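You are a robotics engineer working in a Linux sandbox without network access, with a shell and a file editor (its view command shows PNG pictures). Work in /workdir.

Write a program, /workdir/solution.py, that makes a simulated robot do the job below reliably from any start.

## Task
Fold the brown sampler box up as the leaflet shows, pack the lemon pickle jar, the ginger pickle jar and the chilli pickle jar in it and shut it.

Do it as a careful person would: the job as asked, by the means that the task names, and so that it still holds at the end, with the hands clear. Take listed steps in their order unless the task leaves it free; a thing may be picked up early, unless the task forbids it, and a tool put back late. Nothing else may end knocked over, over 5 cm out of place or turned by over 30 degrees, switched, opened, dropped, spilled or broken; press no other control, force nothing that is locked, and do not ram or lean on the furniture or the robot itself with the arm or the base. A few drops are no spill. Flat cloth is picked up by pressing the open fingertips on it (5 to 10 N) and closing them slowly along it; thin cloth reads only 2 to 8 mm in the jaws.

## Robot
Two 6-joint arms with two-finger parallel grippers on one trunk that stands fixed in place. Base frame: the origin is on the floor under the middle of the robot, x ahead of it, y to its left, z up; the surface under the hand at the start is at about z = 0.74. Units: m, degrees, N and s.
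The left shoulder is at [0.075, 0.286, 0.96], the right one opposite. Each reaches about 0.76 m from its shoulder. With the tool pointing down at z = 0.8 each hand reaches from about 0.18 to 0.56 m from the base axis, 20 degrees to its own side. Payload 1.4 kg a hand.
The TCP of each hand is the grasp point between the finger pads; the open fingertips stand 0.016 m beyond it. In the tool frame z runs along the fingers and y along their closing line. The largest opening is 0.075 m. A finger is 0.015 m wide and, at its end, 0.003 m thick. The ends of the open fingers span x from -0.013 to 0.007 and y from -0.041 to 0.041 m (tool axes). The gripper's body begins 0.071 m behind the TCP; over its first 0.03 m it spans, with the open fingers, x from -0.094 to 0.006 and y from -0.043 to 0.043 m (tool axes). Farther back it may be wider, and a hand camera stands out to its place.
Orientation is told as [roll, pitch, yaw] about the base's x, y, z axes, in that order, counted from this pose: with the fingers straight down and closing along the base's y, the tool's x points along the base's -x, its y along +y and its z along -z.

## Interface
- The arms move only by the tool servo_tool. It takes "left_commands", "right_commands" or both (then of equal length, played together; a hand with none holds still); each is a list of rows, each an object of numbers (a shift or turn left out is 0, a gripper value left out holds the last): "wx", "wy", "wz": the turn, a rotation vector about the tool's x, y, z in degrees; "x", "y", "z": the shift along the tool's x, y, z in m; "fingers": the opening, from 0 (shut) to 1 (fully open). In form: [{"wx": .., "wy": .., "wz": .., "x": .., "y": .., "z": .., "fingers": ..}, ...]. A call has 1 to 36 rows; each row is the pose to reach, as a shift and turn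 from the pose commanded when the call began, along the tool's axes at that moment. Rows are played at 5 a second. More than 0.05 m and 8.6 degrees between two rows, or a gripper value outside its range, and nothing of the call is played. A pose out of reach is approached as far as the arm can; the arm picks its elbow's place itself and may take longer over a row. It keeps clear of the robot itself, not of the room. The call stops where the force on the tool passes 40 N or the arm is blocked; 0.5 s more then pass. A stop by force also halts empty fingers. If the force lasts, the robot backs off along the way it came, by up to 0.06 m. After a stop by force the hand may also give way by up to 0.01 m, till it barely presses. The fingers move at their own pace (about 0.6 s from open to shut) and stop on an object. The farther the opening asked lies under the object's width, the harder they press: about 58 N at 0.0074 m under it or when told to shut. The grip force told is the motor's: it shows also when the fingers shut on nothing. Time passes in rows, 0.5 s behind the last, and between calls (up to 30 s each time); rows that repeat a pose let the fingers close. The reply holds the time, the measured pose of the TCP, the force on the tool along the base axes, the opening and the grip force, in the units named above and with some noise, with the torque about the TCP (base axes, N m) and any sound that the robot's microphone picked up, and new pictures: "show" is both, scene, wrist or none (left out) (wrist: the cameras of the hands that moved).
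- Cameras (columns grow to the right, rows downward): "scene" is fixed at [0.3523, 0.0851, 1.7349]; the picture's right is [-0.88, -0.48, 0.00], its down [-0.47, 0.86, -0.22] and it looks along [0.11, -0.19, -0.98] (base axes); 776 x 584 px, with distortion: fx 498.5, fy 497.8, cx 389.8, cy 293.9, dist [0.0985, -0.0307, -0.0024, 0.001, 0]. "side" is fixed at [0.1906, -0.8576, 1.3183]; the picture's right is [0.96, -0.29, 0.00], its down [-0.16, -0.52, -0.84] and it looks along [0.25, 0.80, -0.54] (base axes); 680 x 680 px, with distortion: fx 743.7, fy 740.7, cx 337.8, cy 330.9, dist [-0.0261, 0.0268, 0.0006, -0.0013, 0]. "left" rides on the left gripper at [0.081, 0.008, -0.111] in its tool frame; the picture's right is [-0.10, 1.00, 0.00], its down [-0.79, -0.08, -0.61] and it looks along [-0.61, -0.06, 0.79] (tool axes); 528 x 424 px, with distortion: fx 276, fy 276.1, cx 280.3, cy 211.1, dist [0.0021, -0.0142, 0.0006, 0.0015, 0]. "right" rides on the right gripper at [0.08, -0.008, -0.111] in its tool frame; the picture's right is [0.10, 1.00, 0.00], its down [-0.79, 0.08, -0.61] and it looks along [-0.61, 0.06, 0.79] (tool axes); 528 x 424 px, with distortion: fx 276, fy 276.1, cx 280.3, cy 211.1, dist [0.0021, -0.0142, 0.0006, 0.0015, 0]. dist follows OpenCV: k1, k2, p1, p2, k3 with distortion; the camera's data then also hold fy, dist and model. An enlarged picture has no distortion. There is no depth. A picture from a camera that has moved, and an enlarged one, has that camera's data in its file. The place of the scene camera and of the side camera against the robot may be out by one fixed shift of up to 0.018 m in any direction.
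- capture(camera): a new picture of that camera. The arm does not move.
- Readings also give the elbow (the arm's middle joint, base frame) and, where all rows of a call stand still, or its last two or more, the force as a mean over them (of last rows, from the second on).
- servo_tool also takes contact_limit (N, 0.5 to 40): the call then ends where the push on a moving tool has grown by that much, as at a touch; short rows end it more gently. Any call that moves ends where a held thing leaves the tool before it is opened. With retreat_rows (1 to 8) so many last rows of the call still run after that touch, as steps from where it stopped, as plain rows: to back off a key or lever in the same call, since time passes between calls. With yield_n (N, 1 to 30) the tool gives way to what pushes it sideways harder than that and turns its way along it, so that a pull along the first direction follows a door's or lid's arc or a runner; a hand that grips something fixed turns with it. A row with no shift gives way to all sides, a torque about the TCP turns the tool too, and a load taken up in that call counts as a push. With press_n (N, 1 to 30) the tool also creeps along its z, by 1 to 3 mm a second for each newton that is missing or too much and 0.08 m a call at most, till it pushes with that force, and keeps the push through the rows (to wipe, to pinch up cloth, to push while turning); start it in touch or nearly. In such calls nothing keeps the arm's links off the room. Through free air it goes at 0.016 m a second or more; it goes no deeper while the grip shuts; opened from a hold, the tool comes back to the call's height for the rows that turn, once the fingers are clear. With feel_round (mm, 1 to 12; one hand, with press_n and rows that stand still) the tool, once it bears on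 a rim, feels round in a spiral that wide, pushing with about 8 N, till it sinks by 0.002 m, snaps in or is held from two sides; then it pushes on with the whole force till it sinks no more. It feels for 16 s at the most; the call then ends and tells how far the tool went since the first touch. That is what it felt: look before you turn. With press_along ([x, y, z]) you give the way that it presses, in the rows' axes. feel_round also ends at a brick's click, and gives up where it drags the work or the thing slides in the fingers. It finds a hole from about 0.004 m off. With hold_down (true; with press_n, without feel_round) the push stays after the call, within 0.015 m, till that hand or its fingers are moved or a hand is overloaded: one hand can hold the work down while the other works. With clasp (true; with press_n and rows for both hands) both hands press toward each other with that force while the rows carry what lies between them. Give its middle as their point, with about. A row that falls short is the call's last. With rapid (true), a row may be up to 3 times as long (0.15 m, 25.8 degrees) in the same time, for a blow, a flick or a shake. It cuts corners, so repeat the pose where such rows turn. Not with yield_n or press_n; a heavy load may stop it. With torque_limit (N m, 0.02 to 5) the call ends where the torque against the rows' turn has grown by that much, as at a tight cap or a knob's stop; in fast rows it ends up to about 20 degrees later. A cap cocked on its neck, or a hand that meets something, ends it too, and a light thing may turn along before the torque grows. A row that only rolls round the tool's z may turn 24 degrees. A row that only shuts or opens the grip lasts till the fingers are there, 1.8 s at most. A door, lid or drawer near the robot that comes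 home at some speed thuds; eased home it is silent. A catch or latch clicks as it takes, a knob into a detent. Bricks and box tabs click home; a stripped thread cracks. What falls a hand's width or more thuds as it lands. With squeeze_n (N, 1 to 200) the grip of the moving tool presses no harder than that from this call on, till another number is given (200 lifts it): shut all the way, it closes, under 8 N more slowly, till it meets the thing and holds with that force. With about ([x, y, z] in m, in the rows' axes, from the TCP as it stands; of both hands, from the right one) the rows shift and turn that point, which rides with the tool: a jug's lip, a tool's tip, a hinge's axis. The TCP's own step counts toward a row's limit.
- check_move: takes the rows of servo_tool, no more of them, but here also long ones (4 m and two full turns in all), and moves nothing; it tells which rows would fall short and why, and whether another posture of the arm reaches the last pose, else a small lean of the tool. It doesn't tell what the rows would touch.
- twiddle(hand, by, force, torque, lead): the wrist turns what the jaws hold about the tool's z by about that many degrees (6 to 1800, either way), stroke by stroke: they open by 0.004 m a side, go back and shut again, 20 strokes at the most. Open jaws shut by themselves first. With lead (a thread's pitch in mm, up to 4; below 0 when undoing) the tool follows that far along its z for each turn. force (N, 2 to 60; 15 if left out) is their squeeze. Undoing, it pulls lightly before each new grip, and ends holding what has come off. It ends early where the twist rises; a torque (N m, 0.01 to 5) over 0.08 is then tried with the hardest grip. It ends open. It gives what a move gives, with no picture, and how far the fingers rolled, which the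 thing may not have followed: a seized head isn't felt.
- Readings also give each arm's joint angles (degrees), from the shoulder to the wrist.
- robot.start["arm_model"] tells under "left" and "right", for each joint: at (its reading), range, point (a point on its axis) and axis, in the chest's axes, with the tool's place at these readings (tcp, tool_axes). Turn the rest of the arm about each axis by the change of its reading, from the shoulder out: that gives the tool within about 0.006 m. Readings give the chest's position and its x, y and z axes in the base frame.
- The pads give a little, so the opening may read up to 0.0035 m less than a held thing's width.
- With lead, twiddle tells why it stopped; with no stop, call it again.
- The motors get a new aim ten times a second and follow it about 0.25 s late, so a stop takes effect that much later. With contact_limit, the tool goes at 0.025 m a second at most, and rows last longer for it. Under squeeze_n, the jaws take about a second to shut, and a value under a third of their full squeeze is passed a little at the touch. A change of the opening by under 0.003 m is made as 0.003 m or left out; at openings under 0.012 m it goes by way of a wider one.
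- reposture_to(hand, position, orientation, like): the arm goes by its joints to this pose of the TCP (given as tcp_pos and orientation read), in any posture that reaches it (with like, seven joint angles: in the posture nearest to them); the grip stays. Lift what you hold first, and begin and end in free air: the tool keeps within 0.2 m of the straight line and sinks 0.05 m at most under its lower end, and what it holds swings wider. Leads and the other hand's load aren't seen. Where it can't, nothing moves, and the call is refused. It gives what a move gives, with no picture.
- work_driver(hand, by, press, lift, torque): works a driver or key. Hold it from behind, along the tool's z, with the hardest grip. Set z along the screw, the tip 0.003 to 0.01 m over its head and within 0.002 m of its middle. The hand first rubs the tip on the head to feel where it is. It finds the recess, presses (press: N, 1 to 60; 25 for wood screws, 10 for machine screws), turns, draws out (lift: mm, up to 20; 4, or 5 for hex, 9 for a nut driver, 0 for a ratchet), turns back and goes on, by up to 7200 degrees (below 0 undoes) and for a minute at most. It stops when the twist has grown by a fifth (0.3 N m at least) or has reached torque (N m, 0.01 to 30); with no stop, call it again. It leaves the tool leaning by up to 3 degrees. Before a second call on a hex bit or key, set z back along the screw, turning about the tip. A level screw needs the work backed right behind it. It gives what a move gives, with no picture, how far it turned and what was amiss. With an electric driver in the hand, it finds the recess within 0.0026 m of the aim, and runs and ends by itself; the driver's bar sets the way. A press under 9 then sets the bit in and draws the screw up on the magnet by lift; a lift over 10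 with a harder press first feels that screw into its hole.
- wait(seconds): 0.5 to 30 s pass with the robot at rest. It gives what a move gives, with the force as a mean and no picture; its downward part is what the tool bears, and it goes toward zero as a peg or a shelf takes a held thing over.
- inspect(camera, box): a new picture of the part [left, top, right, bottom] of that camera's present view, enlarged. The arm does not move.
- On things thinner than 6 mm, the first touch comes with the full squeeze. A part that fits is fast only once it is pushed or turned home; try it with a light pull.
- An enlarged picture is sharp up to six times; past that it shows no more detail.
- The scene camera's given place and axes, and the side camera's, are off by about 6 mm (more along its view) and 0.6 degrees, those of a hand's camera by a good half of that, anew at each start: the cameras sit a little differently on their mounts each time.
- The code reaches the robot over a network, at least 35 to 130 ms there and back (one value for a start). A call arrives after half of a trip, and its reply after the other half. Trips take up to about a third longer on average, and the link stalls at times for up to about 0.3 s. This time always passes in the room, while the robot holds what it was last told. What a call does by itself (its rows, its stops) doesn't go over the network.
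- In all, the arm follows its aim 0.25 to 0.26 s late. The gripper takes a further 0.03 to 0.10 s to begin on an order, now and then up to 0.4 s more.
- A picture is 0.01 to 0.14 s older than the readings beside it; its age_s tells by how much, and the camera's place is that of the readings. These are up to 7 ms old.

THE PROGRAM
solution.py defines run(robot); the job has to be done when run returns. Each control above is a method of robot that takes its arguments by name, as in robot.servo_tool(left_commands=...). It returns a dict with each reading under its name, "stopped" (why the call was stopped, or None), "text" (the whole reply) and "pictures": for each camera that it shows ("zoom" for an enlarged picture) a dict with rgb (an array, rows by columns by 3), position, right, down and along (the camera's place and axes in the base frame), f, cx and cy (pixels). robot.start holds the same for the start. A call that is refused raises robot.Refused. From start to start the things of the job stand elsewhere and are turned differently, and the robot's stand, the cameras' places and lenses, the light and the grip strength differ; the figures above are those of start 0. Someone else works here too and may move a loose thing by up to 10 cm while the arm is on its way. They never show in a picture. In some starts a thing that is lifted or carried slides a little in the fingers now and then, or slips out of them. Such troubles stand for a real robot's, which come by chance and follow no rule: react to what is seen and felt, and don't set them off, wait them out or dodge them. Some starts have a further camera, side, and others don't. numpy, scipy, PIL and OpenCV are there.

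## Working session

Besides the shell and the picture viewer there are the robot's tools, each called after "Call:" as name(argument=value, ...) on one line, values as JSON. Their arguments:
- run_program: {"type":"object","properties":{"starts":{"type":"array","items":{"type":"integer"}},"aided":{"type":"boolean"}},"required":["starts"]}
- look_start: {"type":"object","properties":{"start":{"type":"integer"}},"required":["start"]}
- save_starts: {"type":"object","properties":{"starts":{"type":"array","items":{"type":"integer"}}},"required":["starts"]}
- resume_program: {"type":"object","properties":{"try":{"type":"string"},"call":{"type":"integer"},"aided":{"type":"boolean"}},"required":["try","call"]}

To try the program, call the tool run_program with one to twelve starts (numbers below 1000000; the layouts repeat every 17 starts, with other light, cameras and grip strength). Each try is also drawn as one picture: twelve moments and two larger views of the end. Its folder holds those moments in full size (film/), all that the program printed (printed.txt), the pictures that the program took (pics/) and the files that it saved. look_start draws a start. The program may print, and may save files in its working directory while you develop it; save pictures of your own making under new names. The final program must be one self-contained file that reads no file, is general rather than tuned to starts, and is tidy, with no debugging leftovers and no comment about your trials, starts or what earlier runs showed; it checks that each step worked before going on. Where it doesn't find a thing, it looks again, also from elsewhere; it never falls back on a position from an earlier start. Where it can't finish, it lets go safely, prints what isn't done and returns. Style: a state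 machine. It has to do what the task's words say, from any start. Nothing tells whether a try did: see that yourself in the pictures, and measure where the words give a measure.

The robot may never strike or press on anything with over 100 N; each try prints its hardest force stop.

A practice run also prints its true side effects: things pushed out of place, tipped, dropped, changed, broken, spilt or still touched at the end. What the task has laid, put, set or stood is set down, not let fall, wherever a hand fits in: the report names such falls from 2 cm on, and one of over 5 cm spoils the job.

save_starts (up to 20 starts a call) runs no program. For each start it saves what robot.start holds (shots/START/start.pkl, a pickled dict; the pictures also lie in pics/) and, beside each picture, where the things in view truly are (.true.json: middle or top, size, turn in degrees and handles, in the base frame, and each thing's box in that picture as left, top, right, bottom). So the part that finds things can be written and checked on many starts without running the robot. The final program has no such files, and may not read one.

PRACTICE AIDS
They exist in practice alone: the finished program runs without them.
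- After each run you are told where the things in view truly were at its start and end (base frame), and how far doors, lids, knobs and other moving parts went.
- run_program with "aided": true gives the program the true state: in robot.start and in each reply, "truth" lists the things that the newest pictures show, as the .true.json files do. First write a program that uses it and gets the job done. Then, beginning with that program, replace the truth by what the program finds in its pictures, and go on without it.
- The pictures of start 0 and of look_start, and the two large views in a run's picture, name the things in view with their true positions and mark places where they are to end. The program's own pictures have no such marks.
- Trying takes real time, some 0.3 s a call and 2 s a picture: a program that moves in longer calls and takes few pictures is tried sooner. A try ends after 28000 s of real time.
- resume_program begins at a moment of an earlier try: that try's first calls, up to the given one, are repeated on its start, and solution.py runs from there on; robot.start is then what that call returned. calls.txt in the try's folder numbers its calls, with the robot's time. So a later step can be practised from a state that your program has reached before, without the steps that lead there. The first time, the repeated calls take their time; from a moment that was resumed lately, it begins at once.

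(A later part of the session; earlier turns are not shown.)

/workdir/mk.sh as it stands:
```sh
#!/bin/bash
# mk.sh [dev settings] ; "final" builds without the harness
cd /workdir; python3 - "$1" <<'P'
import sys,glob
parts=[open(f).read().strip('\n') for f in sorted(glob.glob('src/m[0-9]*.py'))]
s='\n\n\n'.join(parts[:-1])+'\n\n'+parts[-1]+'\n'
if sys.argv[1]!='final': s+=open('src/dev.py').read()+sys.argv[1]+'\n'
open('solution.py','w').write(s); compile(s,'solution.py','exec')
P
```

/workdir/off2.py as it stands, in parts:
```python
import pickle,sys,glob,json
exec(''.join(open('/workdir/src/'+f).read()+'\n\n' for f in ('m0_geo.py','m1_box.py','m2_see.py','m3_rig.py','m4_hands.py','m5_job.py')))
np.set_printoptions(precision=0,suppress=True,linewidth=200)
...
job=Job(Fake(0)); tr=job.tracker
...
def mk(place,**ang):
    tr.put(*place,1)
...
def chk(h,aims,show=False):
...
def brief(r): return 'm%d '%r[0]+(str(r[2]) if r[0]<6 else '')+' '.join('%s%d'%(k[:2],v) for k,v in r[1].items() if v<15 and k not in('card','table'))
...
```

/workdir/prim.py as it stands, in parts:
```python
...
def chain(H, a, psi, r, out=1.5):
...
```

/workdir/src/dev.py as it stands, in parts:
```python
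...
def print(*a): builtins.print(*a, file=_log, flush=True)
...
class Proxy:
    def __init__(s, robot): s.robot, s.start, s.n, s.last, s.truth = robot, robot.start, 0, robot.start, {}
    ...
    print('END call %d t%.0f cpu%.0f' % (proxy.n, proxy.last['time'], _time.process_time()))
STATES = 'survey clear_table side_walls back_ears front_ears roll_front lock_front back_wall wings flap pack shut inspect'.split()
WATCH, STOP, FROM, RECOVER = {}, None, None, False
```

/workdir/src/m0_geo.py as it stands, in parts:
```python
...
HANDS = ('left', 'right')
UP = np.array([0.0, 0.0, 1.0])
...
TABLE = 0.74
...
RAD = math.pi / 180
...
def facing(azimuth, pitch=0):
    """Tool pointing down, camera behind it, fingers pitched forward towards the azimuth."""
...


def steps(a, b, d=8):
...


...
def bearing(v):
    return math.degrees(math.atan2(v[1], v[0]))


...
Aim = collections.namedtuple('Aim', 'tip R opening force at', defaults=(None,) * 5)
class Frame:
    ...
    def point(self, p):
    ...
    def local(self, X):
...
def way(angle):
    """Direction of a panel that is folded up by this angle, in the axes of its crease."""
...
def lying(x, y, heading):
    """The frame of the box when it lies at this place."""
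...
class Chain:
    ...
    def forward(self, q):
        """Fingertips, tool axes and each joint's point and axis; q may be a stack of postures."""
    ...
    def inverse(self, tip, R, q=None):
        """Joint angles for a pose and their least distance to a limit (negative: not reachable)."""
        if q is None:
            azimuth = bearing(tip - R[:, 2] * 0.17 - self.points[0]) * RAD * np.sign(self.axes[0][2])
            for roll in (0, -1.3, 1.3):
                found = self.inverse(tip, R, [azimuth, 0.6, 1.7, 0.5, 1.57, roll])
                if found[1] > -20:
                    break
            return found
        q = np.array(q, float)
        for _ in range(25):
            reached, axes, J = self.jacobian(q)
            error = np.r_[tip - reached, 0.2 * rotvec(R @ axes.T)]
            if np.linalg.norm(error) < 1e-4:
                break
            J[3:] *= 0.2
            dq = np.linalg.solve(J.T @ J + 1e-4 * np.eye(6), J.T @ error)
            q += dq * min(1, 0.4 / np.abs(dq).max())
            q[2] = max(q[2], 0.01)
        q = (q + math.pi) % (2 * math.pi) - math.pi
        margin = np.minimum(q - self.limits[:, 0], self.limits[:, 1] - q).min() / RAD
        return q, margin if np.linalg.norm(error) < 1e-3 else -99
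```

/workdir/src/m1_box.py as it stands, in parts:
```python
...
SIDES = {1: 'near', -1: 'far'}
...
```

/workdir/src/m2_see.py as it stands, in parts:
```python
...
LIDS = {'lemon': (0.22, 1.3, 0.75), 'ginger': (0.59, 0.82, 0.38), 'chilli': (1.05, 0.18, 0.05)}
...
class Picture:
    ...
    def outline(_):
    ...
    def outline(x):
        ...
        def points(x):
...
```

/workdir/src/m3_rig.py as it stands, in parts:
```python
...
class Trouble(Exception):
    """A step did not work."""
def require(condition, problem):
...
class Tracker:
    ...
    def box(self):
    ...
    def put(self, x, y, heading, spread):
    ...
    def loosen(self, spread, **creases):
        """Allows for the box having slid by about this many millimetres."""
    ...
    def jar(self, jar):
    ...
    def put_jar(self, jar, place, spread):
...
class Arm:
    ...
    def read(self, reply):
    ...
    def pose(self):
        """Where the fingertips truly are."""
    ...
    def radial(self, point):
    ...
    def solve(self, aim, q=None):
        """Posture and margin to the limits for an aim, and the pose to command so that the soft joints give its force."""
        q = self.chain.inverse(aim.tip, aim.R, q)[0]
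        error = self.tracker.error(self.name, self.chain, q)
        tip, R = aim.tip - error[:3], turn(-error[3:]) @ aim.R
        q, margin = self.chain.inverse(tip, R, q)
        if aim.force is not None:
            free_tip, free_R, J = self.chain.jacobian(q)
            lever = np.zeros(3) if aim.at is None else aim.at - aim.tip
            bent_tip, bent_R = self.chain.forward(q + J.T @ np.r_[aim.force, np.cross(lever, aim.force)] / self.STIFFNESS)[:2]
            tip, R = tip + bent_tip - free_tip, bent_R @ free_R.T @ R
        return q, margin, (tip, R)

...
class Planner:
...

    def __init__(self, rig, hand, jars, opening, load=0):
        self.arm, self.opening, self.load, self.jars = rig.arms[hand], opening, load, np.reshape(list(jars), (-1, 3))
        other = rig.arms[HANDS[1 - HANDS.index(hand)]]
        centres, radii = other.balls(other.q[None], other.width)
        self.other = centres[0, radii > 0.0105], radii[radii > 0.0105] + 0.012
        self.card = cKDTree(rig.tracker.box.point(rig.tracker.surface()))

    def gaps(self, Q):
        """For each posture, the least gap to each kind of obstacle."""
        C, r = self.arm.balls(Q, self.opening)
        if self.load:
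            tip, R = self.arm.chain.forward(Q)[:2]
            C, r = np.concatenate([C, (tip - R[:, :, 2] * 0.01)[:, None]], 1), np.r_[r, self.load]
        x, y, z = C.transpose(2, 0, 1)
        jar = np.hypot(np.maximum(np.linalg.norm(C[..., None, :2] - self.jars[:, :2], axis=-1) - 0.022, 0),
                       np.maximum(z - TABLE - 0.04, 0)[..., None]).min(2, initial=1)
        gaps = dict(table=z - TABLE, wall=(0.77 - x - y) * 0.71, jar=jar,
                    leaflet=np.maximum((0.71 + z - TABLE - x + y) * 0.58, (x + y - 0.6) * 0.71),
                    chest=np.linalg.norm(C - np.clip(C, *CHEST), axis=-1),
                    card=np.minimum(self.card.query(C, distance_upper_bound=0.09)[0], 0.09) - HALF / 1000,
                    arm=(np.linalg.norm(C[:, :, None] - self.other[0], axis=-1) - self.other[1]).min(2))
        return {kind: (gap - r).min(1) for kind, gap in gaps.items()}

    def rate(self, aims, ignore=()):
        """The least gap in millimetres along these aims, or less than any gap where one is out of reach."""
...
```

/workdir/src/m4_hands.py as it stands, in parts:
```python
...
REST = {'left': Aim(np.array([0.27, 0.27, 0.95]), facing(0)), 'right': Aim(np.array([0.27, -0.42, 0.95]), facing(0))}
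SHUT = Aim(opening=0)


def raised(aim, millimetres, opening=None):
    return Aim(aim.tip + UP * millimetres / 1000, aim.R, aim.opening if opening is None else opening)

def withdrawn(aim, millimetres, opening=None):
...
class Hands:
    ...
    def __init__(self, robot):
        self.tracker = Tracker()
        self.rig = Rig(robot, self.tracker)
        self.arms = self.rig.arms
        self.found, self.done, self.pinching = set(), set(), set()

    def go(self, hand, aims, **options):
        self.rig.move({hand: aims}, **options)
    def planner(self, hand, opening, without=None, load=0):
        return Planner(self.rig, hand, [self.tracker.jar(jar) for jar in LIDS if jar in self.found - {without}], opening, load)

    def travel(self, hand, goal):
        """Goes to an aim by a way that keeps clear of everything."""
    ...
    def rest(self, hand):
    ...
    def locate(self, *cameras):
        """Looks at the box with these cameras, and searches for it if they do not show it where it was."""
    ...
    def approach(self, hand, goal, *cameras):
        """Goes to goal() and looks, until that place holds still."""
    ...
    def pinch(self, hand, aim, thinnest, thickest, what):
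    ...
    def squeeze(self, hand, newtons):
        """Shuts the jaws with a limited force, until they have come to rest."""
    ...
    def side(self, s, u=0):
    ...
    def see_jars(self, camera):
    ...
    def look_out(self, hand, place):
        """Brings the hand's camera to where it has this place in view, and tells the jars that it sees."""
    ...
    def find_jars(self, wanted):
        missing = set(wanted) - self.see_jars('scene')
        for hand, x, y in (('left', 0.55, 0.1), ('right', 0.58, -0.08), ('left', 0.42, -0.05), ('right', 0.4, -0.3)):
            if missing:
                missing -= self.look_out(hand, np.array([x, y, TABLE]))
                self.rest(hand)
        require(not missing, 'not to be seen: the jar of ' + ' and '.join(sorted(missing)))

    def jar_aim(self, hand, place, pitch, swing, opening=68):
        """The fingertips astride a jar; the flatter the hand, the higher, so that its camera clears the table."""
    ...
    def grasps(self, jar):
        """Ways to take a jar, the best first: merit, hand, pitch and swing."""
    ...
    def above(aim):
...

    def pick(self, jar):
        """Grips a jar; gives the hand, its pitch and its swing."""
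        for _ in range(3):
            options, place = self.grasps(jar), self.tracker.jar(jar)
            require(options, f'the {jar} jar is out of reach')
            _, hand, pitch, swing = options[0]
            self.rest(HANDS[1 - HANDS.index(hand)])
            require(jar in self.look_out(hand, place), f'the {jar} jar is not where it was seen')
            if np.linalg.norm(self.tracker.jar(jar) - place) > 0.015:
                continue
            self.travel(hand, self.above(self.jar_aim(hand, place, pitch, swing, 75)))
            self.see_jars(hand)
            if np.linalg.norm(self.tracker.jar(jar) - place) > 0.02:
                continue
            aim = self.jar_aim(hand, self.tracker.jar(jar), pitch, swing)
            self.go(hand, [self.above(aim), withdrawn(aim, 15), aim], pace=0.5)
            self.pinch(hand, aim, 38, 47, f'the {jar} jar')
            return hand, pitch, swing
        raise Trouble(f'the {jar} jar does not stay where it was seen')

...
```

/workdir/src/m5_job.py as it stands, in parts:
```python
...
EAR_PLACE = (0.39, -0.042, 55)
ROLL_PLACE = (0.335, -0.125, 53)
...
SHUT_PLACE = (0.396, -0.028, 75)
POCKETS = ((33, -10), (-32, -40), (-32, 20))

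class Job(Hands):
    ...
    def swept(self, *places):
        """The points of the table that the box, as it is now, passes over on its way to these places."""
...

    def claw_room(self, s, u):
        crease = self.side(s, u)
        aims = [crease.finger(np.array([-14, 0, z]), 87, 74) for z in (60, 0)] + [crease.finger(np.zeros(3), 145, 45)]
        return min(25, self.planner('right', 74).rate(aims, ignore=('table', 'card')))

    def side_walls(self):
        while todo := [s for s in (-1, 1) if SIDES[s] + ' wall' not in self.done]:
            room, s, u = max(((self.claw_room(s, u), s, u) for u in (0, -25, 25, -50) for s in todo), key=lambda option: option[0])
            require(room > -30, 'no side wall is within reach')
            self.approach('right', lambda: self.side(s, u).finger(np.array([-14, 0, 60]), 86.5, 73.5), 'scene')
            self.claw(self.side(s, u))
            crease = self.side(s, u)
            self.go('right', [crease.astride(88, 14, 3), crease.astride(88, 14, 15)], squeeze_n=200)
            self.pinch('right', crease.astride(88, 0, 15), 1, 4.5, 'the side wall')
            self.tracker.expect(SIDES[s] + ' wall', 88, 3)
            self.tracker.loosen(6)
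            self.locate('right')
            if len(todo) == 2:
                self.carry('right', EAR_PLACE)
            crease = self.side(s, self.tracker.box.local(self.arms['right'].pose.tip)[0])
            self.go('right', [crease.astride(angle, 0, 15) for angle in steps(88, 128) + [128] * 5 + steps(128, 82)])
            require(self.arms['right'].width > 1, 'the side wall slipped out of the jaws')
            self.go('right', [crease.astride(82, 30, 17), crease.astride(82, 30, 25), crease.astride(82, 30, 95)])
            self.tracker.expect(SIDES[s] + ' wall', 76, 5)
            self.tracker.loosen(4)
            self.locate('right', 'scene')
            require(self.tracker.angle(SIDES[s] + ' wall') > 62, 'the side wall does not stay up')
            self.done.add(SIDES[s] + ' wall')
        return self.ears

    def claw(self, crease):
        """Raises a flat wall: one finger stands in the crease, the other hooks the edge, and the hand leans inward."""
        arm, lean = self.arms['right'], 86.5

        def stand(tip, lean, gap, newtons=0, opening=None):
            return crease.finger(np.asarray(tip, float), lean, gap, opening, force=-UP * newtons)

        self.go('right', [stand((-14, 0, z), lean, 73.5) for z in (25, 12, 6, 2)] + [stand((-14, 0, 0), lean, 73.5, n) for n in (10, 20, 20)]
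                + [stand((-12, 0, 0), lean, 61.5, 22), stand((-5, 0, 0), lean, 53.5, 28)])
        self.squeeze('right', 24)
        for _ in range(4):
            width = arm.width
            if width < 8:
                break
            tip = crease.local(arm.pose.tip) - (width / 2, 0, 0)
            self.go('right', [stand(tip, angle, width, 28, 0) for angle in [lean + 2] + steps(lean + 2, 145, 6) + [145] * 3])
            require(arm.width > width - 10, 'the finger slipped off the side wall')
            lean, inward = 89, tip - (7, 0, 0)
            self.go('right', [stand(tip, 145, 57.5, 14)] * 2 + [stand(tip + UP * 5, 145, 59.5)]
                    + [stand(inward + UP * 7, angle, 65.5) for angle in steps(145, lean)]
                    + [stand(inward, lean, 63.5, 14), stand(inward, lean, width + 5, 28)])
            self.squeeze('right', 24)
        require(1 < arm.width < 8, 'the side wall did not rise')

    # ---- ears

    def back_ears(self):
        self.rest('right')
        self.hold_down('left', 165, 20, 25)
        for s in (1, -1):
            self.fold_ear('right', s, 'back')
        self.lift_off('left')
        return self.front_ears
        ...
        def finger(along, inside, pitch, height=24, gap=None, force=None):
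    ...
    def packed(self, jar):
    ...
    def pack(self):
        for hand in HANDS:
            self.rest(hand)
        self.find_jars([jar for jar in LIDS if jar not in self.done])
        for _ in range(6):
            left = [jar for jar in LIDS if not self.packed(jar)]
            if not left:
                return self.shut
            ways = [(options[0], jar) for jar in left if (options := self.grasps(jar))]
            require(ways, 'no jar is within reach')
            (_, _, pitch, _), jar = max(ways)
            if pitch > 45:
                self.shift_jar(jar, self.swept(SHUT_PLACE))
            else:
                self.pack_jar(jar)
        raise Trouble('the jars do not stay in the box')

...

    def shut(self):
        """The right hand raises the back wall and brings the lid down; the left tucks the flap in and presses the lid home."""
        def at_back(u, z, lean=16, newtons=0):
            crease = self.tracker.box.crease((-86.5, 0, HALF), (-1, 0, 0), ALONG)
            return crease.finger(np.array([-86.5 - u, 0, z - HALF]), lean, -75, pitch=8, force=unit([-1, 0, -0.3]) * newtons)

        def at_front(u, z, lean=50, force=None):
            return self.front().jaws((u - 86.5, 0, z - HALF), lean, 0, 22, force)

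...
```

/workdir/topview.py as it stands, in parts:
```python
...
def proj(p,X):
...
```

```bash
cd /workdir && cat > t21.py <<'P'
exec(open('/workdir/off2.py').read())
LAY=pickle.load(open('lay.pkl','rb'))
d=json.load(open(glob.glob('shots/13/pics/*scene.true.json')[0])); print([ (t['name'],) for t in d if 'box' not in t['name']]); print([t for t in d if 'leaf' in t['name']])
print(open('t14.py').read()[:100] if 0 else '')
P
python3 t21.py; grep -ln "leaflet\|LEAF" *.py | head; ls *.py | tr '\n' ' '
```

```text
solution.py
e1.py e10.py e11.py e12.py e13.py e14.py e15.py e16.py e17.py e18.py e19.py e2.py e20.py e21.py e22.py e23.py e24.py e25.py e26.py e27.py e28.py e29.py e3.py e30.py e4.py e5.py e6.py e7.py e8.py e9.py fit.py geo.py good_close.py good_jars.py kin.py lib0.py lib1.py off.py off2.py old_m4_job.py prim.py rect.py sheet.py solution.py srch.py t1.py t10.py t11.py t12.py t13.py t14.py t15.py t16.py t2.py t20.py t21.py t3.py t4.py t5.py t6.py t7.py t8.py t9.py tk.py topview.py Traceback (most recent call last):
  File "/workdir/t21.py", line 3, in <module>
    d=json.load(open(glob.glob('shots/13/pics/*scene.true.json')[0])); print([ (t['name'],) for t in d if 'box' not in t['name']]); print([t for t in d if 'leaf' in t['name']])
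                                                                                                                       ~^^^^^^^^
TypeError: string indices must be integers, not 'str'
```

```bash
cd /workdir && python3 - <<'P'
import json,glob
d=json.load(open(glob.glob('shots/13/pics/*scene.true.json')[0])); print(d.keys())
for k,v in d.items():
    if isinstance(v,list): print([t['name'] for t in v if 'box' not in t['name']]); print([t for t in v if 'box' not in t['name']][-1])
P
cat topview.py | head -40
```

```text
dict_keys(['time_s', 'things'])
['lemon pickle jar', 'ginger pickle jar', 'chilli pickle jar']
{'name': 'chilli pickle jar', 'centre': [0.687, -0.004, 0.76], 'size': [0.044, 0.044, 0.04], 'yaw': 164.0, 'tilt': 0, 'foot_top_z': [0.74, 0.78], 'box': [250, 286, 279, 318]}
import json,pickle,numpy as np,cv2
def proj(p,X):
    d=X-p['position']; x=d@p['right']; y=d@p['down']; z=d@p['along']; x=x/z;y=y/z
    if 'dist' in p:
        k1,k2,p1,p2,k3=p['dist']; r=x*x+y*y; f=1+k1*r+k2*r*r+k3*r**3
        x,y=x*f+2*p1*x*y+p2*(r+2*x*x),y*f+p1*(r+2*y*y)+2*p2*x*y
    return np.stack([p['f']*x+p['cx'],p.get('fy',p['f'])*y+p['cy']],-1)
if __name__=='__main__':
    ims=[]
    for i in range(17):
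        s=pickle.load(open(f'shots/{i}/start.pkl','rb')); p=s['pictures']['scene']
        y,x=np.meshgrid(np.arange(.55,-.75,-.0032),np.arange(1.0,-.1,-.0032))
        uv=proj(p,np.stack([x,y,x*0+.74],-1)).astype(np.float32)
        im=cv2.remap(p['rgb'][:,:,::-1],uv[...,0],uv[...,1],cv2.INTER_LINEAR).copy()
        for yy in(.3,-.3):
            c=(int((.55-yy)/.0032),int((1-.06)/.0032)); cv2.circle(im,c,3,(0,255,0),-1); cv2.circle(im,c,int(.52/.0032),(0,200,0),1)
        cv2.putText(im,str(i),(5,20),0,.7,(0,255,255),2)
        ims.append(im)
    while len(ims)%5: ims.append(ims[0]*0)
    cv2.imwrite('v/a.png',np.vstack([np.hstack(ims[k:k+5]) for k in range(0,len(ims),5)]))
```

```bash
cd /workdir && cat > t21.py <<'P'
exec(open('/workdir/off2.py').read())
from topview import proj
LAY=pickle.load(open('lay.pkl','rb')); ims=[]; c=.0026
def px(p): return np.round(np.stack([(.35-p[...,1])/c,(.85-p[...,0])/c],-1)).astype(np.int32)
for i in range(17):
    p=pickle.load(open(f'shots/{i}/start.pkl','rb'))['pictures']['scene']
    y,x=np.meshgrid(np.arange(.35,-.6,-c),np.arange(.85,.05,-c))
    uv=proj(p,np.stack([x,y,x*0+.74],-1)).astype(np.float32)
    im=cv2.remap(p['rgb'][:,:,::-1],uv[...,0],uv[...,1],cv2.INTER_LINEAR).copy()
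    for q in px(lying(*LAY[i]['box']).point(tr.outline.point)): cv2.circle(im,tuple(q.tolist()),0,(0,255,0),-1)
    for a,b in (((.65,-.06),(.2,-.51)),((.77,0),(.45,.32))): cv2.line(im,tuple(px(np.array(a)).tolist()),tuple(px(np.array(b)).tolist()),(0,0,255),1)
    cv2.putText(im,str(i),(5,20),0,.7,(0,255,255),2); ims.append(im)
while len(ims)%5: ims.append(ims[0]*0)
cv2.imwrite('v/a.png',np.vstack([np.hstack(ims[k:k+5]) for k in range(0,len(ims),5)]))
P
python3 t21.py
```

```text
(no output)
```

View /workdir/v/a.png

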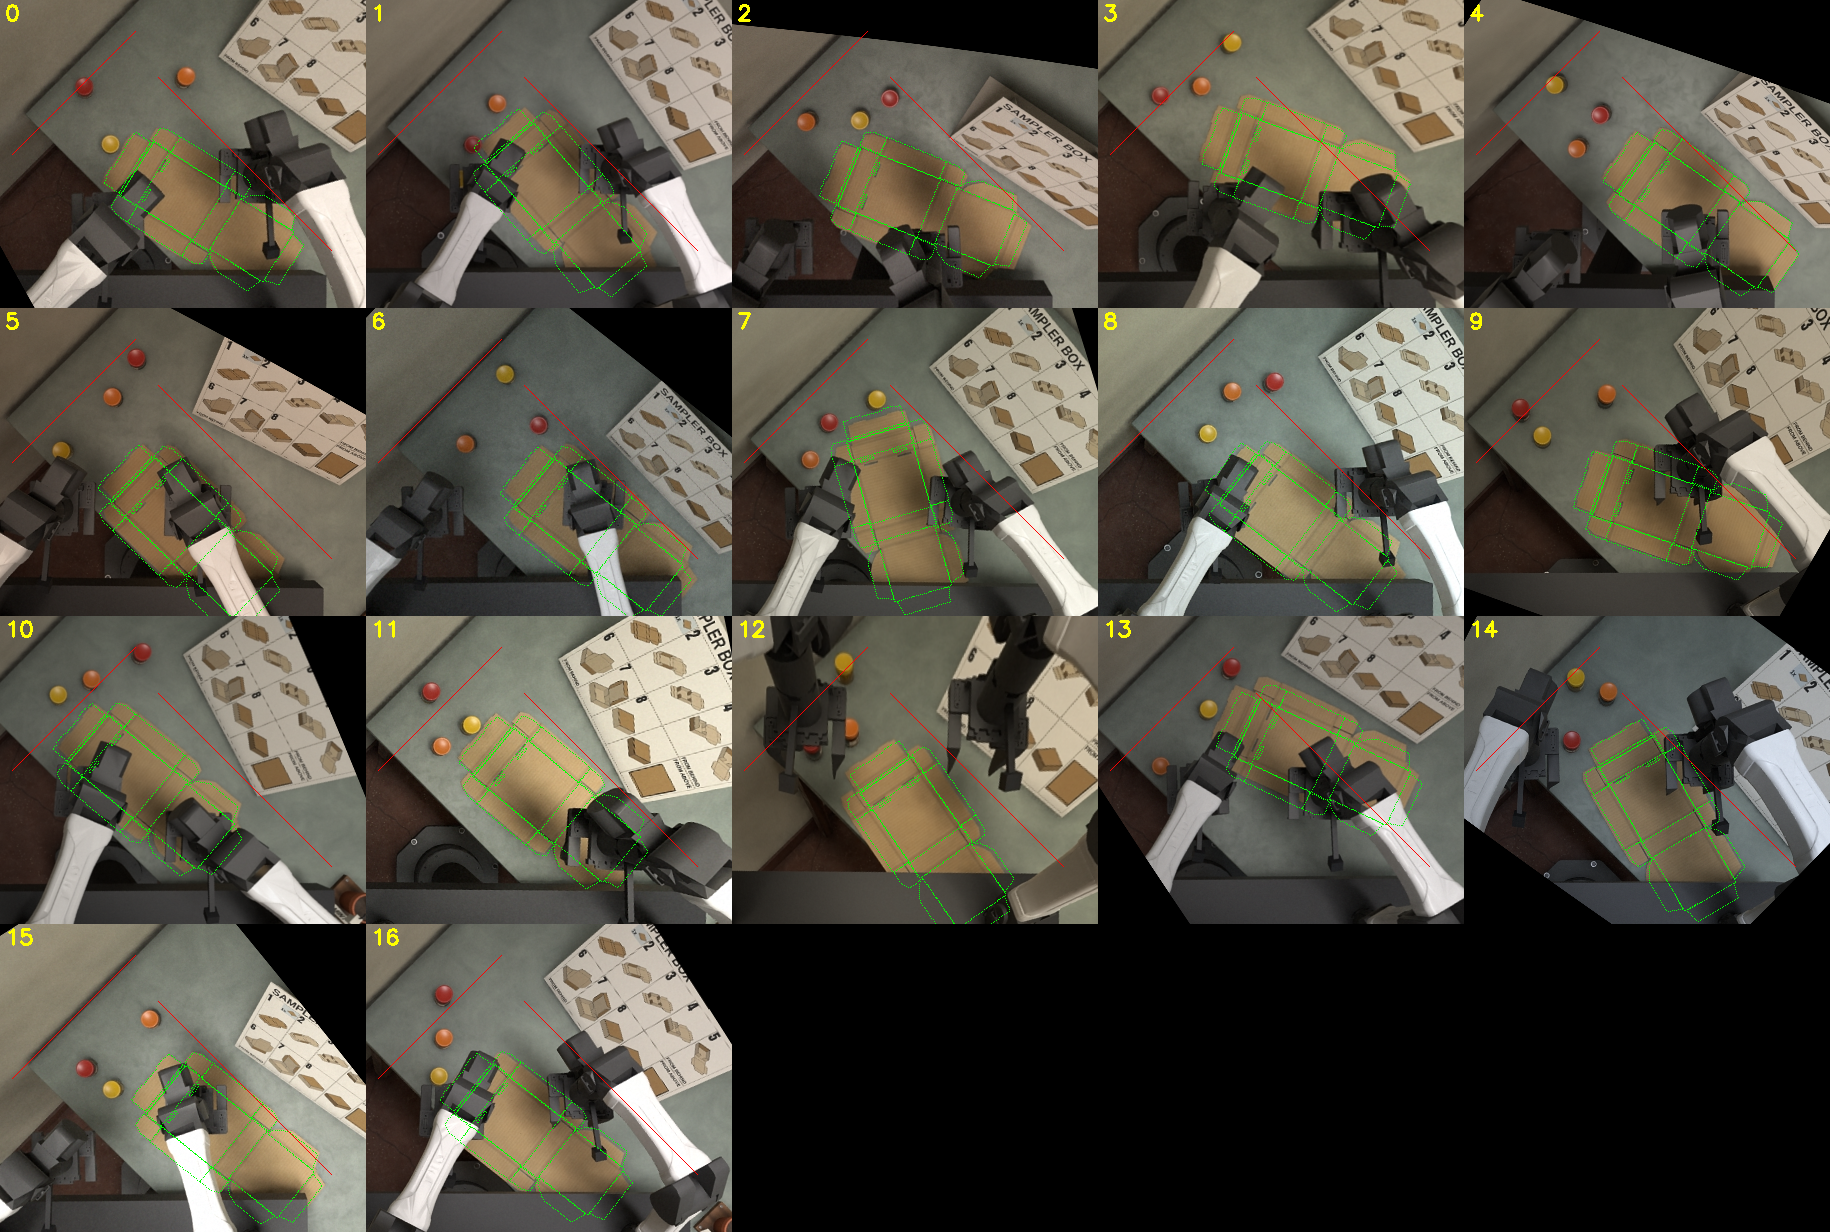

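```bash
cd /workdir && cat >> off2.py <<'P'
def load(f):
    n,state,last,blob=pickle.load(open(f,'rb')); blob=pickle.loads(blob)
    job.__dict__.update(blob['job']); tr.__dict__.update(blob['tracker'])
    for h,d in blob['arms'].items():
        a=job.arms[h]; c=a.chain; a.__dict__.update(d); a.chain=c; c.__dict__.update(d['chain'])
P
cat > t22.py <<'P'
exec(open('/workdir/off2.py').read())
load('runs/075_start0/snap014.pkl'); np.set_printoptions(precision=3)
print(job.found,[tr.jar(j) for j in LIDS],tr.x[:2],tr.heading)
sw=job.swept(EAR_PLACE,ROLL_PLACE); print(job.grasps('lemon')[:3])
others=[tr.jar(j) for j in ('ginger','chilli')]
for a in np.arange(0.53, 0.701, 0.017):
  for b in np.arange(0.33, 0.671, 0.034):
    s=np.array([(a+b)/2,(a-b)/2,TABLE])
    if sw.query(s[:2])[0]>.038:
        aim=job.jar_aim('left',s,22,0); print(round(a,3),round(b,3),np.linalg.norm(s-others,axis=1).min().round(3),brief(chk('left',[raised(aim,66),aim])))
P
python3 t22.py
```

```text
{'chilli', 'lemon', 'ginger'} [array([0.475, 0.061, 0.74 ]), array([ 0.642, -0.13 ,  0.74 ]), array([0.62 , 0.124, 0.74 ])] [ 0.342 -0.115] 57.73743097771139
[(5.4, 'right', 22, 0), (3.0, 'right', 30, 0), (2.9000000000000004, 'right', 22, 25)]
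0.53 0.67 0.073 m-99 [34.452 72.23  29.097 53.028 89.986 -1.283]
0.547 0.67 0.076 m-99 [33.434 72.381 28.879 53.023 89.995 -1.274]
0.564 0.636 0.103 m-99 [31.954 70.996 30.855 53.009 89.998 -1.259]
0.564 0.67 0.081 m-99 [32.423 72.542 28.648 53.012 90.005 -1.265]
0.581 0.636 0.108 m-99 [30.917 71.182 30.587 53.016 90.008 -1.249]
0.581 0.67 0.087 m-99 [31.421 72.596 28.648 52.808 90.016 -1.256]
0.598 0.636 0.114 m-99 [29.889 71.383 30.3   53.021 90.017 -1.239]
0.598 0.67 0.094 m-99 [30.427 72.654 28.648 52.59  90.028 -1.247]
0.615 0.602 0.118 m-99 [28.261 70.059 32.17  52.945 90.023 -1.221]
0.615 0.636 0.12 m-99 [28.871 71.596 29.993 53.025 90.027 -1.23 ]
0.615 0.67 0.102 m-99 [29.442 72.716 28.648 52.356 90.039 -1.239]
0.632 0.568 0.094 m-99 [26.512 73.839 23.491 60.312 89.979 -1.196]
0.632 0.602 0.109 m-99 [27.22  70.297 31.831 52.966 90.033 -1.211]
0.632 0.636 0.127 m-99 [27.864 71.823 29.667 53.026 90.037 -1.221]
0.632 0.67 0.111 m-99 [28.466 72.782 28.648 52.109 90.05  -1.231]
0.649 0.568 0.084 m-99 [25.457 70.707 30.09  55.977 90.012 -1.187]ja8
0.649 0.602 0.101 m-99 [26.191 70.549 31.473 52.985 90.043 -1.201]ja13
0.649 0.636 0.12 m-99 [26.867 72.063 29.321 53.026 90.047 -1.212]
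0.649 0.67 0.12 m-99 [27.5   72.851 28.648 51.847 90.061 -1.223]
0.666 0.33 0.13 m56 wa7
0.666 0.364 0.109 m53 wa7
0.666 0.534 0.062 m-99 [23.581 82.478  5.132 70.791 89.984 -1.159]wa12 ja-7
0.666 0.568 0.075 m-99 [24.419 69.223 33.389 52.648 90.054 -1.179]ja-1
0.666 0.602 0.093 m-99 [25.175 70.814 31.095 53.001 90.053 -1.192]ja4
0.666 0.636 0.113 m-99 [25.881 72.315 28.956 53.022 90.057 -1.203]ja10
0.666 0.67 0.13 m-99 [26.544 72.924 28.648 51.572 90.072 -1.215]
0.683 0.33 0.125 m55 wa-6
0.683 0.364 0.103 m52 wa-5
0.683 0.398 0.082 m48 wa-5
0.683 0.432 0.063 m43 wa-4 ja14
0.683 0.5 0.044 m6 wa-4 ja-8
0.683 0.534 0.051 m-99 [22.514 82.343  5.602 70.211 89.991 -1.149]wa1 ja-8
0.683 0.568 0.067 m-99 [23.383 69.591 32.812 52.892 90.061 -1.169]wa8 ja-8
0.683 0.602 0.086 m-99 [24.172 71.091 30.698 53.013 90.062 -1.183]ja-3
0.683 0.636 0.108 m-99 [24.908 72.543 28.648 52.957 90.067 -1.195]ja1
0.683 0.67 0.13 m-99 [25.599 72.999 28.648 51.283 90.083 -1.208]ja8
0.7 0.33 0.122 m54 wa-18
0.7 0.364 0.099 m51 wa-18
0.7 0.398 0.076 m47 wa-17
0.7 0.432 0.055 m41 wa-17
0.7 0.466 0.038 m34 wa-17 ja-3
0.7 0.5 0.032 m-99 [20.519 77.962 13.759 66.841 90.003 -1.124]wa-16 ja-8
0.7 0.534 0.041 m-99 [21.466 84.912  0.573 72.194 90.01  -1.139]wa-9 ja-8
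0.7 0.568 0.06 m-99 [22.363 69.895 32.382 52.933 90.071 -1.16 ]wa-3 ja-8
0.7 0.602 0.081 m-99 [23.181 71.381 30.283 53.023 90.072 -1.174]wa5 ja-8
0.7 0.636 0.104 m-99 [23.947 72.628 28.648 52.641 90.079 -1.187]wa11 ja-6
0.7 0.67 0.127 m-99 [24.665 73.078 28.648 50.981 90.094 -1.2  ]ja-1
```

```bash
cd /workdir && python3 - <<'P'
import re
def sub(f,a,b,n=1):
    s=open(f).read(); assert s.count(a)>=1,(f,a); open(f,'w').write(s.replace(a,b) if n==0 else s.replace(a,b,n))
open('ed.py','w').write('''def sub(f,a,b):
    f='/workdir/src/'+f; s=open(f).read(); assert s.count(a)==1,(f,a,s.count(a)); open(f,'w').write(s.replace(a,b))
def between(f,a,b,new):
    f='/workdir/src/'+f; s=open(f).read(); assert s.count(a)==1,(f,a,s.count(a)); i=s.index(a); j=len(s) if b is None else s.index(b,i+1); open(f,'w').write(s[:i]+new+s[j:])
''')
exec(open('ed.py').read())
sub('m0_geo.py','''        margin = np.minimum(q - self.limits[:, 0], self.limits[:, 1] - q).min() / RAD
        return q, margin if np.linalg.norm(error) < 1e-3 else -99''','''        return q, self.margin(q) if np.linalg.norm(error) < 1e-3 else -99

    def margin(self, q):
        return np.minimum(q - self.limits[:, 0], self.limits[:, 1] - q).min() / RAD''')
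sub('m3_rig.py','''            bent_tip, bent_R = self.chain.forward(q + J.T @ np.r_[aim.force, np.cross(lever, aim.force)] / self.STIFFNESS)[:2]
            tip, R = tip + bent_tip - free_tip, bent_R @ free_R.T @ R''','''            bent = q + J.T @ np.r_[aim.force, np.cross(lever, aim.force)] / self.STIFFNESS
            bent_tip, bent_R = self.chain.forward(bent)[:2]
            tip, R, margin = tip + bent_tip - free_tip, bent_R @ free_R.T @ R, min(margin, self.chain.margin(bent))''')
sub('m3_rig.py','''    def __init__(self, rig, hand, jars, opening, load=0):
        self.arm, self.opening,''','''    def __init__(self, rig, hand, jars, depth, opening, load=0):
        self.depth = depth
        self.arm, self.opening,''')
sub('m3_rig.py','wall=(0.77 - x - y) * 0.71','wall=(self.depth + 0.07 - x - y) * 0.71')
sub('m4_hands.py','''        self.found, self.done, self.pinching = set(), set(), set()
''','''        self.found, self.done, self.pinching = set(), set(), set()
        self.depth = 0.70
''')
sub('m4_hands.py',"self.found - {without}], opening, load)","self.found - {without}], self.depth, opening, load)")
sub('m4_hands.py','''        require(not missing, 'not to be seen: the jar of ' + ' and '.join(sorted(missing)))
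''','''        require(not missing, 'not to be seen: the jar of ' + ' and '.join(sorted(missing)))
        self.depth = max([self.depth] + [self.tracker.jar(jar)[:2].sum() - 0.02 for jar in wanted])
''')
between('m4_hands.py','    def pick(self, jar):',None,'''    def plan_move(self, jar, targets):
        """The best way to bring a jar to one of the targets (places, with the hand's azimuth there or None)."""
        for _, hand, pitch, swing in self.grasps(jar):
            planner = self.planner(hand, 56, jar)
            for place, azimuth in targets:
                if np.linalg.norm((place - self.arms[hand].chain.points[0])[:2]) < 0.51 + pitch / 250:
                    for to in (0, 25, -25) if azimuth is None else (azimuth - self.arms[hand].radial(place),):
                        aim = self.jar_aim(hand, place, pitch, to)
                        if planner.rate([aim, raised(aim, 66)], ignore=('table', 'wall', 'arm')) > 1:
                            return Move(hand, pitch, swing, place, to)
        return None

    def pick(self, jar, move):
        """Grips a jar as planned; tells whether it did, which it does not if the jar turns out to stand elsewhere."""
        hand, place = move.hand, self.tracker.jar(jar)
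        self.rest(HANDS[1 - HANDS.index(hand)])
        require(jar in self.look_out(hand, place), f'the {jar} jar is not where it was seen')
        if np.linalg.norm(self.tracker.jar(jar) - place) > 0.02:
            return False
        place = self.tracker.jar(jar)
        self.travel(hand, self.above(self.jar_aim(hand, place, move.pitch, move.swing, 75)))
        self.see_jars(hand)
        if np.linalg.norm(self.tracker.jar(jar) - place) > 0.015:
            return False
        aim = self.jar_aim(hand, self.tracker.jar(jar), move.pitch, move.swing)
        self.go(hand, [self.above(aim), withdrawn(aim, 15), aim], pace=0.5)
        self.pinch(hand, aim, 38, 47, f'the {jar} jar')
        return True

    def set_down(self, jar, move):
        """Carries a gripped jar upright, no higher than it must, and stands it at the planned place."""
        def between(k, height):
            swing = move.swing + (move.last_swing - move.swing) * k
            return raised(self.jar_aim(hand, begin + (move.place - begin) * k, move.pitch, swing, 0), height)

        hand, begin, shares = move.hand, self.tracker.jar(jar), np.linspace(0, 1, 12)
        planner = self.planner(hand, 46, jar, 0.024)
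        height = next((h for h in (18, 52) if planner.rate([between(k, h) for k in shares], ignore=('table', 'wall')) > 6), 66)
        self.go(hand, [between(k, height) for k in shares[[0, 3, 5, 8, 11]]] + [between(1, z) for z in (12, 5, 1, -1, -1)], pace=0.6, holding=True)
        require(self.arms[hand].width > 38, f'the {jar} jar slipped out of the jaws')
        self.tracker.put_jar(jar, move.place, 4)
        aim = between(1, 0)._replace(opening=54)
        self.go(hand, [aim] * 3 + [raised(aim, 25), raised(withdrawn(aim, 15), 70)])

    def shift_jar(self, jar, keep_clear):
        """Stands a jar at the nearest free place within easy reach that keeps clear of these points."""
        begin, others = self.tracker.jar(jar), [self.tracker.jar(other) for other in LIDS if other != jar]
        spots = [np.array([(a + b) / 2, (a - b) / 2, TABLE]) for a in np.arange(self.depth, 0.5, -0.02) for b in np.arange(0.33, 0.68, 0.02)]
        spots = [spot for spot in spots if keep_clear.query(spot[:2])[0] > 0.038 and np.linalg.norm(spot - others, axis=1).min() > 0.052
                 and min(np.linalg.norm((spot - arm.chain.points[0])[:2]) for arm in self.arms.values()) < 0.645]
        spots.sort(key=lambda spot: np.linalg.norm(spot - begin) + 8 * max(0.075 - np.linalg.norm(spot - others, axis=1).min(), 0))
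        move = self.plan_move(jar, [(spot, None) for spot in spots[:30]])
        require(move, f'there is no way to move the {jar} jar')
        if self.pick(jar, move):
            self.set_down(jar, move)
            self.see_jars(move.hand)
''')
sub('m4_hands.py','''SHUT = Aim(opening=0)
''','''SHUT = Aim(opening=0)

# How a jar is moved: by which hand, at which pitch, and how far the hand is swung round at the jar and at its new place.
Move = collections.namedtuple('Move', 'hand pitch swing place last_swing')
''')
between('m5_job.py','''        for _ in range(6):
            left = [jar''','    def shut(self):','''        for _ in range(8):
            outside = [jar for jar in LIDS if not self.packed(jar)]
            if not outside:
                return self.shut
            taken = [self.tracker.box.local(self.tracker.jar(jar))[:2] for jar in LIDS if jar not in outside]
            pocket = max(POCKETS, key=lambda pocket: min([50] + [np.linalg.norm(other - pocket) for other in taken]))
            target = self.tracker.box.point((*pocket, 3)), self.tracker.heading - 90
            moves = [(move.pitch, jar, move) for jar in outside if (move := self.plan_move(jar, [target]))]
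            if moves:
                self.pack_jar(*min(moves)[1:])
            else:
                self.shift_jar(max(outside, key=lambda jar: self.grasps(jar)[:1]), self.swept(SHUT_PLACE))
        raise Trouble('the jars do not stay in the box')

    def pack_jar(self, jar, move):
        if self.pick(jar, move):
            self.set_down(jar, move._replace(place=move.place))
            self.tracker.loosen(1)
            require(jar in self.see_jars(move.hand) | self.see_jars('scene') and self.packed(jar), f'the {jar} jar is not in the box')
            self.done.add(jar)

''')
between('m5_job.py','    def claw_room(self, s, u):','            self.approach(\'right\', lambda: self.side(s, u).finger','''    def claw_room(self, s, u):
        crease = self.side(s, u)
        aims = [crease.finger(np.array([-14, 0, z]), 87, 74) for z in (60, 0)] + [crease.finger(np.zeros(3), 145, 45, force=-UP * CLAW_PRESS)]
        return min(25, self.planner('right', 74).rate(aims, ignore=('table', 'card')))

    def pull_blank(self):
        """Draws the flat blank closer, with both fingertips on the table behind its far edge or its front edge."""
        def behind(gap, z, newtons=0):
            tip = self.tracker.box.point(np.add(edge, np.multiply(outward, gap)) + UP * z)
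            distance = np.linalg.norm((tip - self.arms['right'].chain.points[0])[:2])
            return Aim(tip, facing(bearing(self.tracker.box.axes @ outward), np.clip((distance - 0.46) * 230, 10, 45)), 75, -UP * newtons)

        offset = self.tracker.box.local(lying(*EAR_PLACE).origin)
        edge, outward = min((((-72, -131, 0), (0, -1, 0)), ((192.6, 0, 0), (1, 0, 0))), key=lambda option: offset @ option[1])
        stroke = np.clip(-offset @ outward, 30, 130)
        self.approach('right', lambda: behind(18, 60), 'scene')
        self.go('right', [behind(18, z) for z in (25, 12, 6, 2)] + [behind(18, 1, 4)] * 2)
        level = self.tracker.box.local(self.arms['right'].pose.tip)[2]
        self.go('right', [behind(gap, level, 3) for gap in steps(18, 6 - stroke, 6)] + [behind(10 - stroke, z) for z in (level, 15, 70)])
        self.tracker.put(*self.tracker.box.point(np.multiply(outward, -stroke))[:2], self.tracker.heading, 12)
        self.locate('scene', 'right')
        return self.clear_table

    def side_walls(self):
        while todo := [s for s in (-1, 1) if SIDES[s] + ' wall' not in self.done]:
            room, s, u = max(((self.claw_room(s, u), s, u) for u in (0, -25, 25, -50, 50) for s in todo), key=lambda option: option[0])
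            if room < 0 and len(todo) == 2:
                return self.pull_blank
            require(room > -30, 'the side wall is out of reach')
''')
between('m5_job.py','''        arm, lean = self.arms['right'], 86.5
''','    # ---- ears','''        arm, lean, press = self.arms['right'], 86.5, CLAW_PRESS

        def stand(tip, lean, gap, newtons=0, opening=None):
            return crease.finger(np.asarray(tip, float), lean, gap, opening, force=-UP * newtons)

        def on_both(*args):
            return stand(*args)._replace(at=None)

        def inner_tip():
            return crease.local(arm.pose.tip) - way(lean - 90) * arm.width / 2

        self.go('right', [stand((-14, 0, z), lean, 73.5) for z in (25, 12, 6, 3)] + [on_both((-14, 0, 2), lean, 73.5, n) for n in (7, 14, 14)])
        level = inner_tip()[2]
        self.go('right', [on_both((-14, 0, level), lean, 73.5, 20), on_both((-12, 0, level), lean, 61.5, 22), on_both((-5, 0, level), lean, 53.5, press)])
        self.squeeze('right', 24)
        for _ in range(4):
            width, tip = arm.width, inner_tip()
            if width < 8:
                break
            self.go('right', [stand(tip, angle, width, press, 0) for angle in [lean + 2] + steps(lean + 2, 118, 6)])
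            self.go('right', [stand(tip, angle, width, press, 0) for angle in steps(118, 145, 6) + [145] * 3])
            require(arm.width > width - 10, 'the finger slipped off the side wall')
            lean, inward = 89, tip - (7, 0, 0)
            self.go('right', [stand(tip, 145, 57.5, press / 2)] * 2 + [stand(tip + UP * 5, 145, 59.5)]
                    + [stand(inward + UP * 7, angle, 65.5) for angle in steps(145, lean)]
                    + [stand(inward, lean, 63.5, press / 2), stand(inward, lean, width + 5, press)])
            self.squeeze('right', 24)
        require(1 < arm.width < 8, 'the side wall did not rise')

''')
sub('m5_job.py','POCKETS = (','CLAW_PRESS = 27\nPOCKETS = (')
sub('m5_job.py','self.set_down(jar, move._replace(place=move.place))','self.set_down(jar, move)')
sub('dev.py',"'survey clear_table side_walls","'survey clear_table pull_blank side_walls")
sub('dev.py',"        job.__dict__.update(blob['job']);","        job.depth = .7; job.__dict__.update(blob['job']);")
P
cat > t22.py <<'P'
exec(open('/workdir/off2.py').read())
import time
LAY=pickle.load(open('lay.pkl','rb'))
for i in range(17):
    mk(LAY[i]['box']); job.found=set(LAY[i]['jars'])
    if len(job.found)<3: print(i,'missing',job.found); 
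    for j in LIDS: tr.put_jar(j,LAY[i]['jars'].get(j,(.5,.05)),1)
    job.depth=max([.7]+[tr.jar(j)[:2].sum()-.02 for j in job.found])
    sw=job.swept(EAR_PLACE,ROLL_PLACE); out='%2d d%.2f'%(i,job.depth); t=time.time()
    def pick(jar,m):
        global out; out+=' %s:%s p%d %d>%d (%.2f %.2f)>(%.2f %.2f)'%(jar[0],m.hand[0],m.pitch,m.swing,m.last_swing,*tr.jar(jar)[:2],*m.place[:2]); tr.put_jar(jar,m.place,1); return False
    job.pick=pick
    for j in sorted([j for j in LIDS if sw.query(tr.jar(j)[:2])[0]<.031],key=lambda j:-tr.jar(j)[:2].sum()):
        try: job.shift_jar(j,sw)
        except Trouble as e: out+=' '+str(e)
    print(out,'claw',max(((round(job.claw_room(s, u)), s, u) for u in (0, -25, 25, -50,50) for s in (-1,1)), key=lambda o:o[0]),round(time.time()-t,1))
mk(EAR_PLACE); job.found=set(); print([[round(job.claw_room(s,u)) for u in (0,-25,25,-50,50)] for s in (-1,1)])
P
python3 t22.py
```

```text
 0 d0.72 l:r p22 0>0 (0.47 0.06)>(0.58 -0.07) claw (25, -1, 0) 0.4
 1 d0.70 g:l p22 0>0 (0.57 0.03)>(0.60 0.08) c:l p22 -25>0 (0.47 0.09)>(0.53 0.15) l:l p38 0>0 (0.38 0.13)>(0.62 0.00) claw (25, 1, 0) 1.6
 2 d0.70 l:l p22 0>0 (0.55 0.02)>(0.60 0.08) claw (25, -1, 0) 0.6
 3 d0.75 claw (-30, -1, -25) 0.2
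 4 d0.70 c:l p22 0>0 (0.55 -0.01)>(0.55 0.14) g:l p22 0>0 (0.46 0.04)>(0.50 0.17) claw (25, 1, 25) 0.7
 5 d0.70 claw (25, -1, 0) 0.1
 6 d0.70 g:l p22 0>0 (0.49 0.09)>(0.54 0.14) c:l p30 0>0 (0.54 -0.09)>(0.61 0.03) claw (25, 1, 50) 0.7
 7 d0.70 c:l p30 0>0 (0.56 0.11)>(0.56 0.12) g:l p22 0>0 (0.47 0.16)>(0.51 0.17) l:l p38 0>0 (0.62 -0.01)>(0.63 0.01) claw (25, -1, 0) 1.4
 8 d0.70 l:l p22 0>0 (0.52 0.08)>(0.56 0.12) claw (25, -1, 0) 0.4
 9 d0.76 claw (25, 1, 0) 0.1
10 d0.83 claw (25, -1, -50) 0.3
11 d0.80 l:l p22 0>0 (0.55 0.08)>(0.58 0.11) claw (25, 1, 0) 0.5
12 d0.71 c:l p22 0>0 (0.49 0.12)>(0.52 0.15) g:l p22 0>0 (0.53 0.03)>(0.59 0.10) claw (25, -1, 0) 0.6
13 d0.70 l:l p22 0>0 (0.58 0.06)>(0.60 0.10) g:l p22 0>0 (0.44 0.18)>(0.51 0.17) claw (-1000, -1, 0) 0.7
14 d0.71 c:l p22 0>0 (0.52 0.06)>(0.57 0.12) claw (25, 1, 0) 0.3
15 d0.70 c:l p22 0>0 (0.48 0.12)>(0.52 0.16) l:l p22 0>0 (0.42 0.05)>(0.59 0.11) claw (25, 1, 25) 0.5
16 d0.79 l:l p22 0>0 (0.45 0.16)>(0.55 0.22) claw (25, -1, 0) 0.2
[[25, 25, 25, 25, -1000], [25, 25, -1000, 25, -1000]]
```

```bash
cd /workdir && ./mk.sh "WATCH={'side_walls':'','pull_blank':'hand'};STOP=None;FROM=None;RECOVER=False"
```

```text
(no output)
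```

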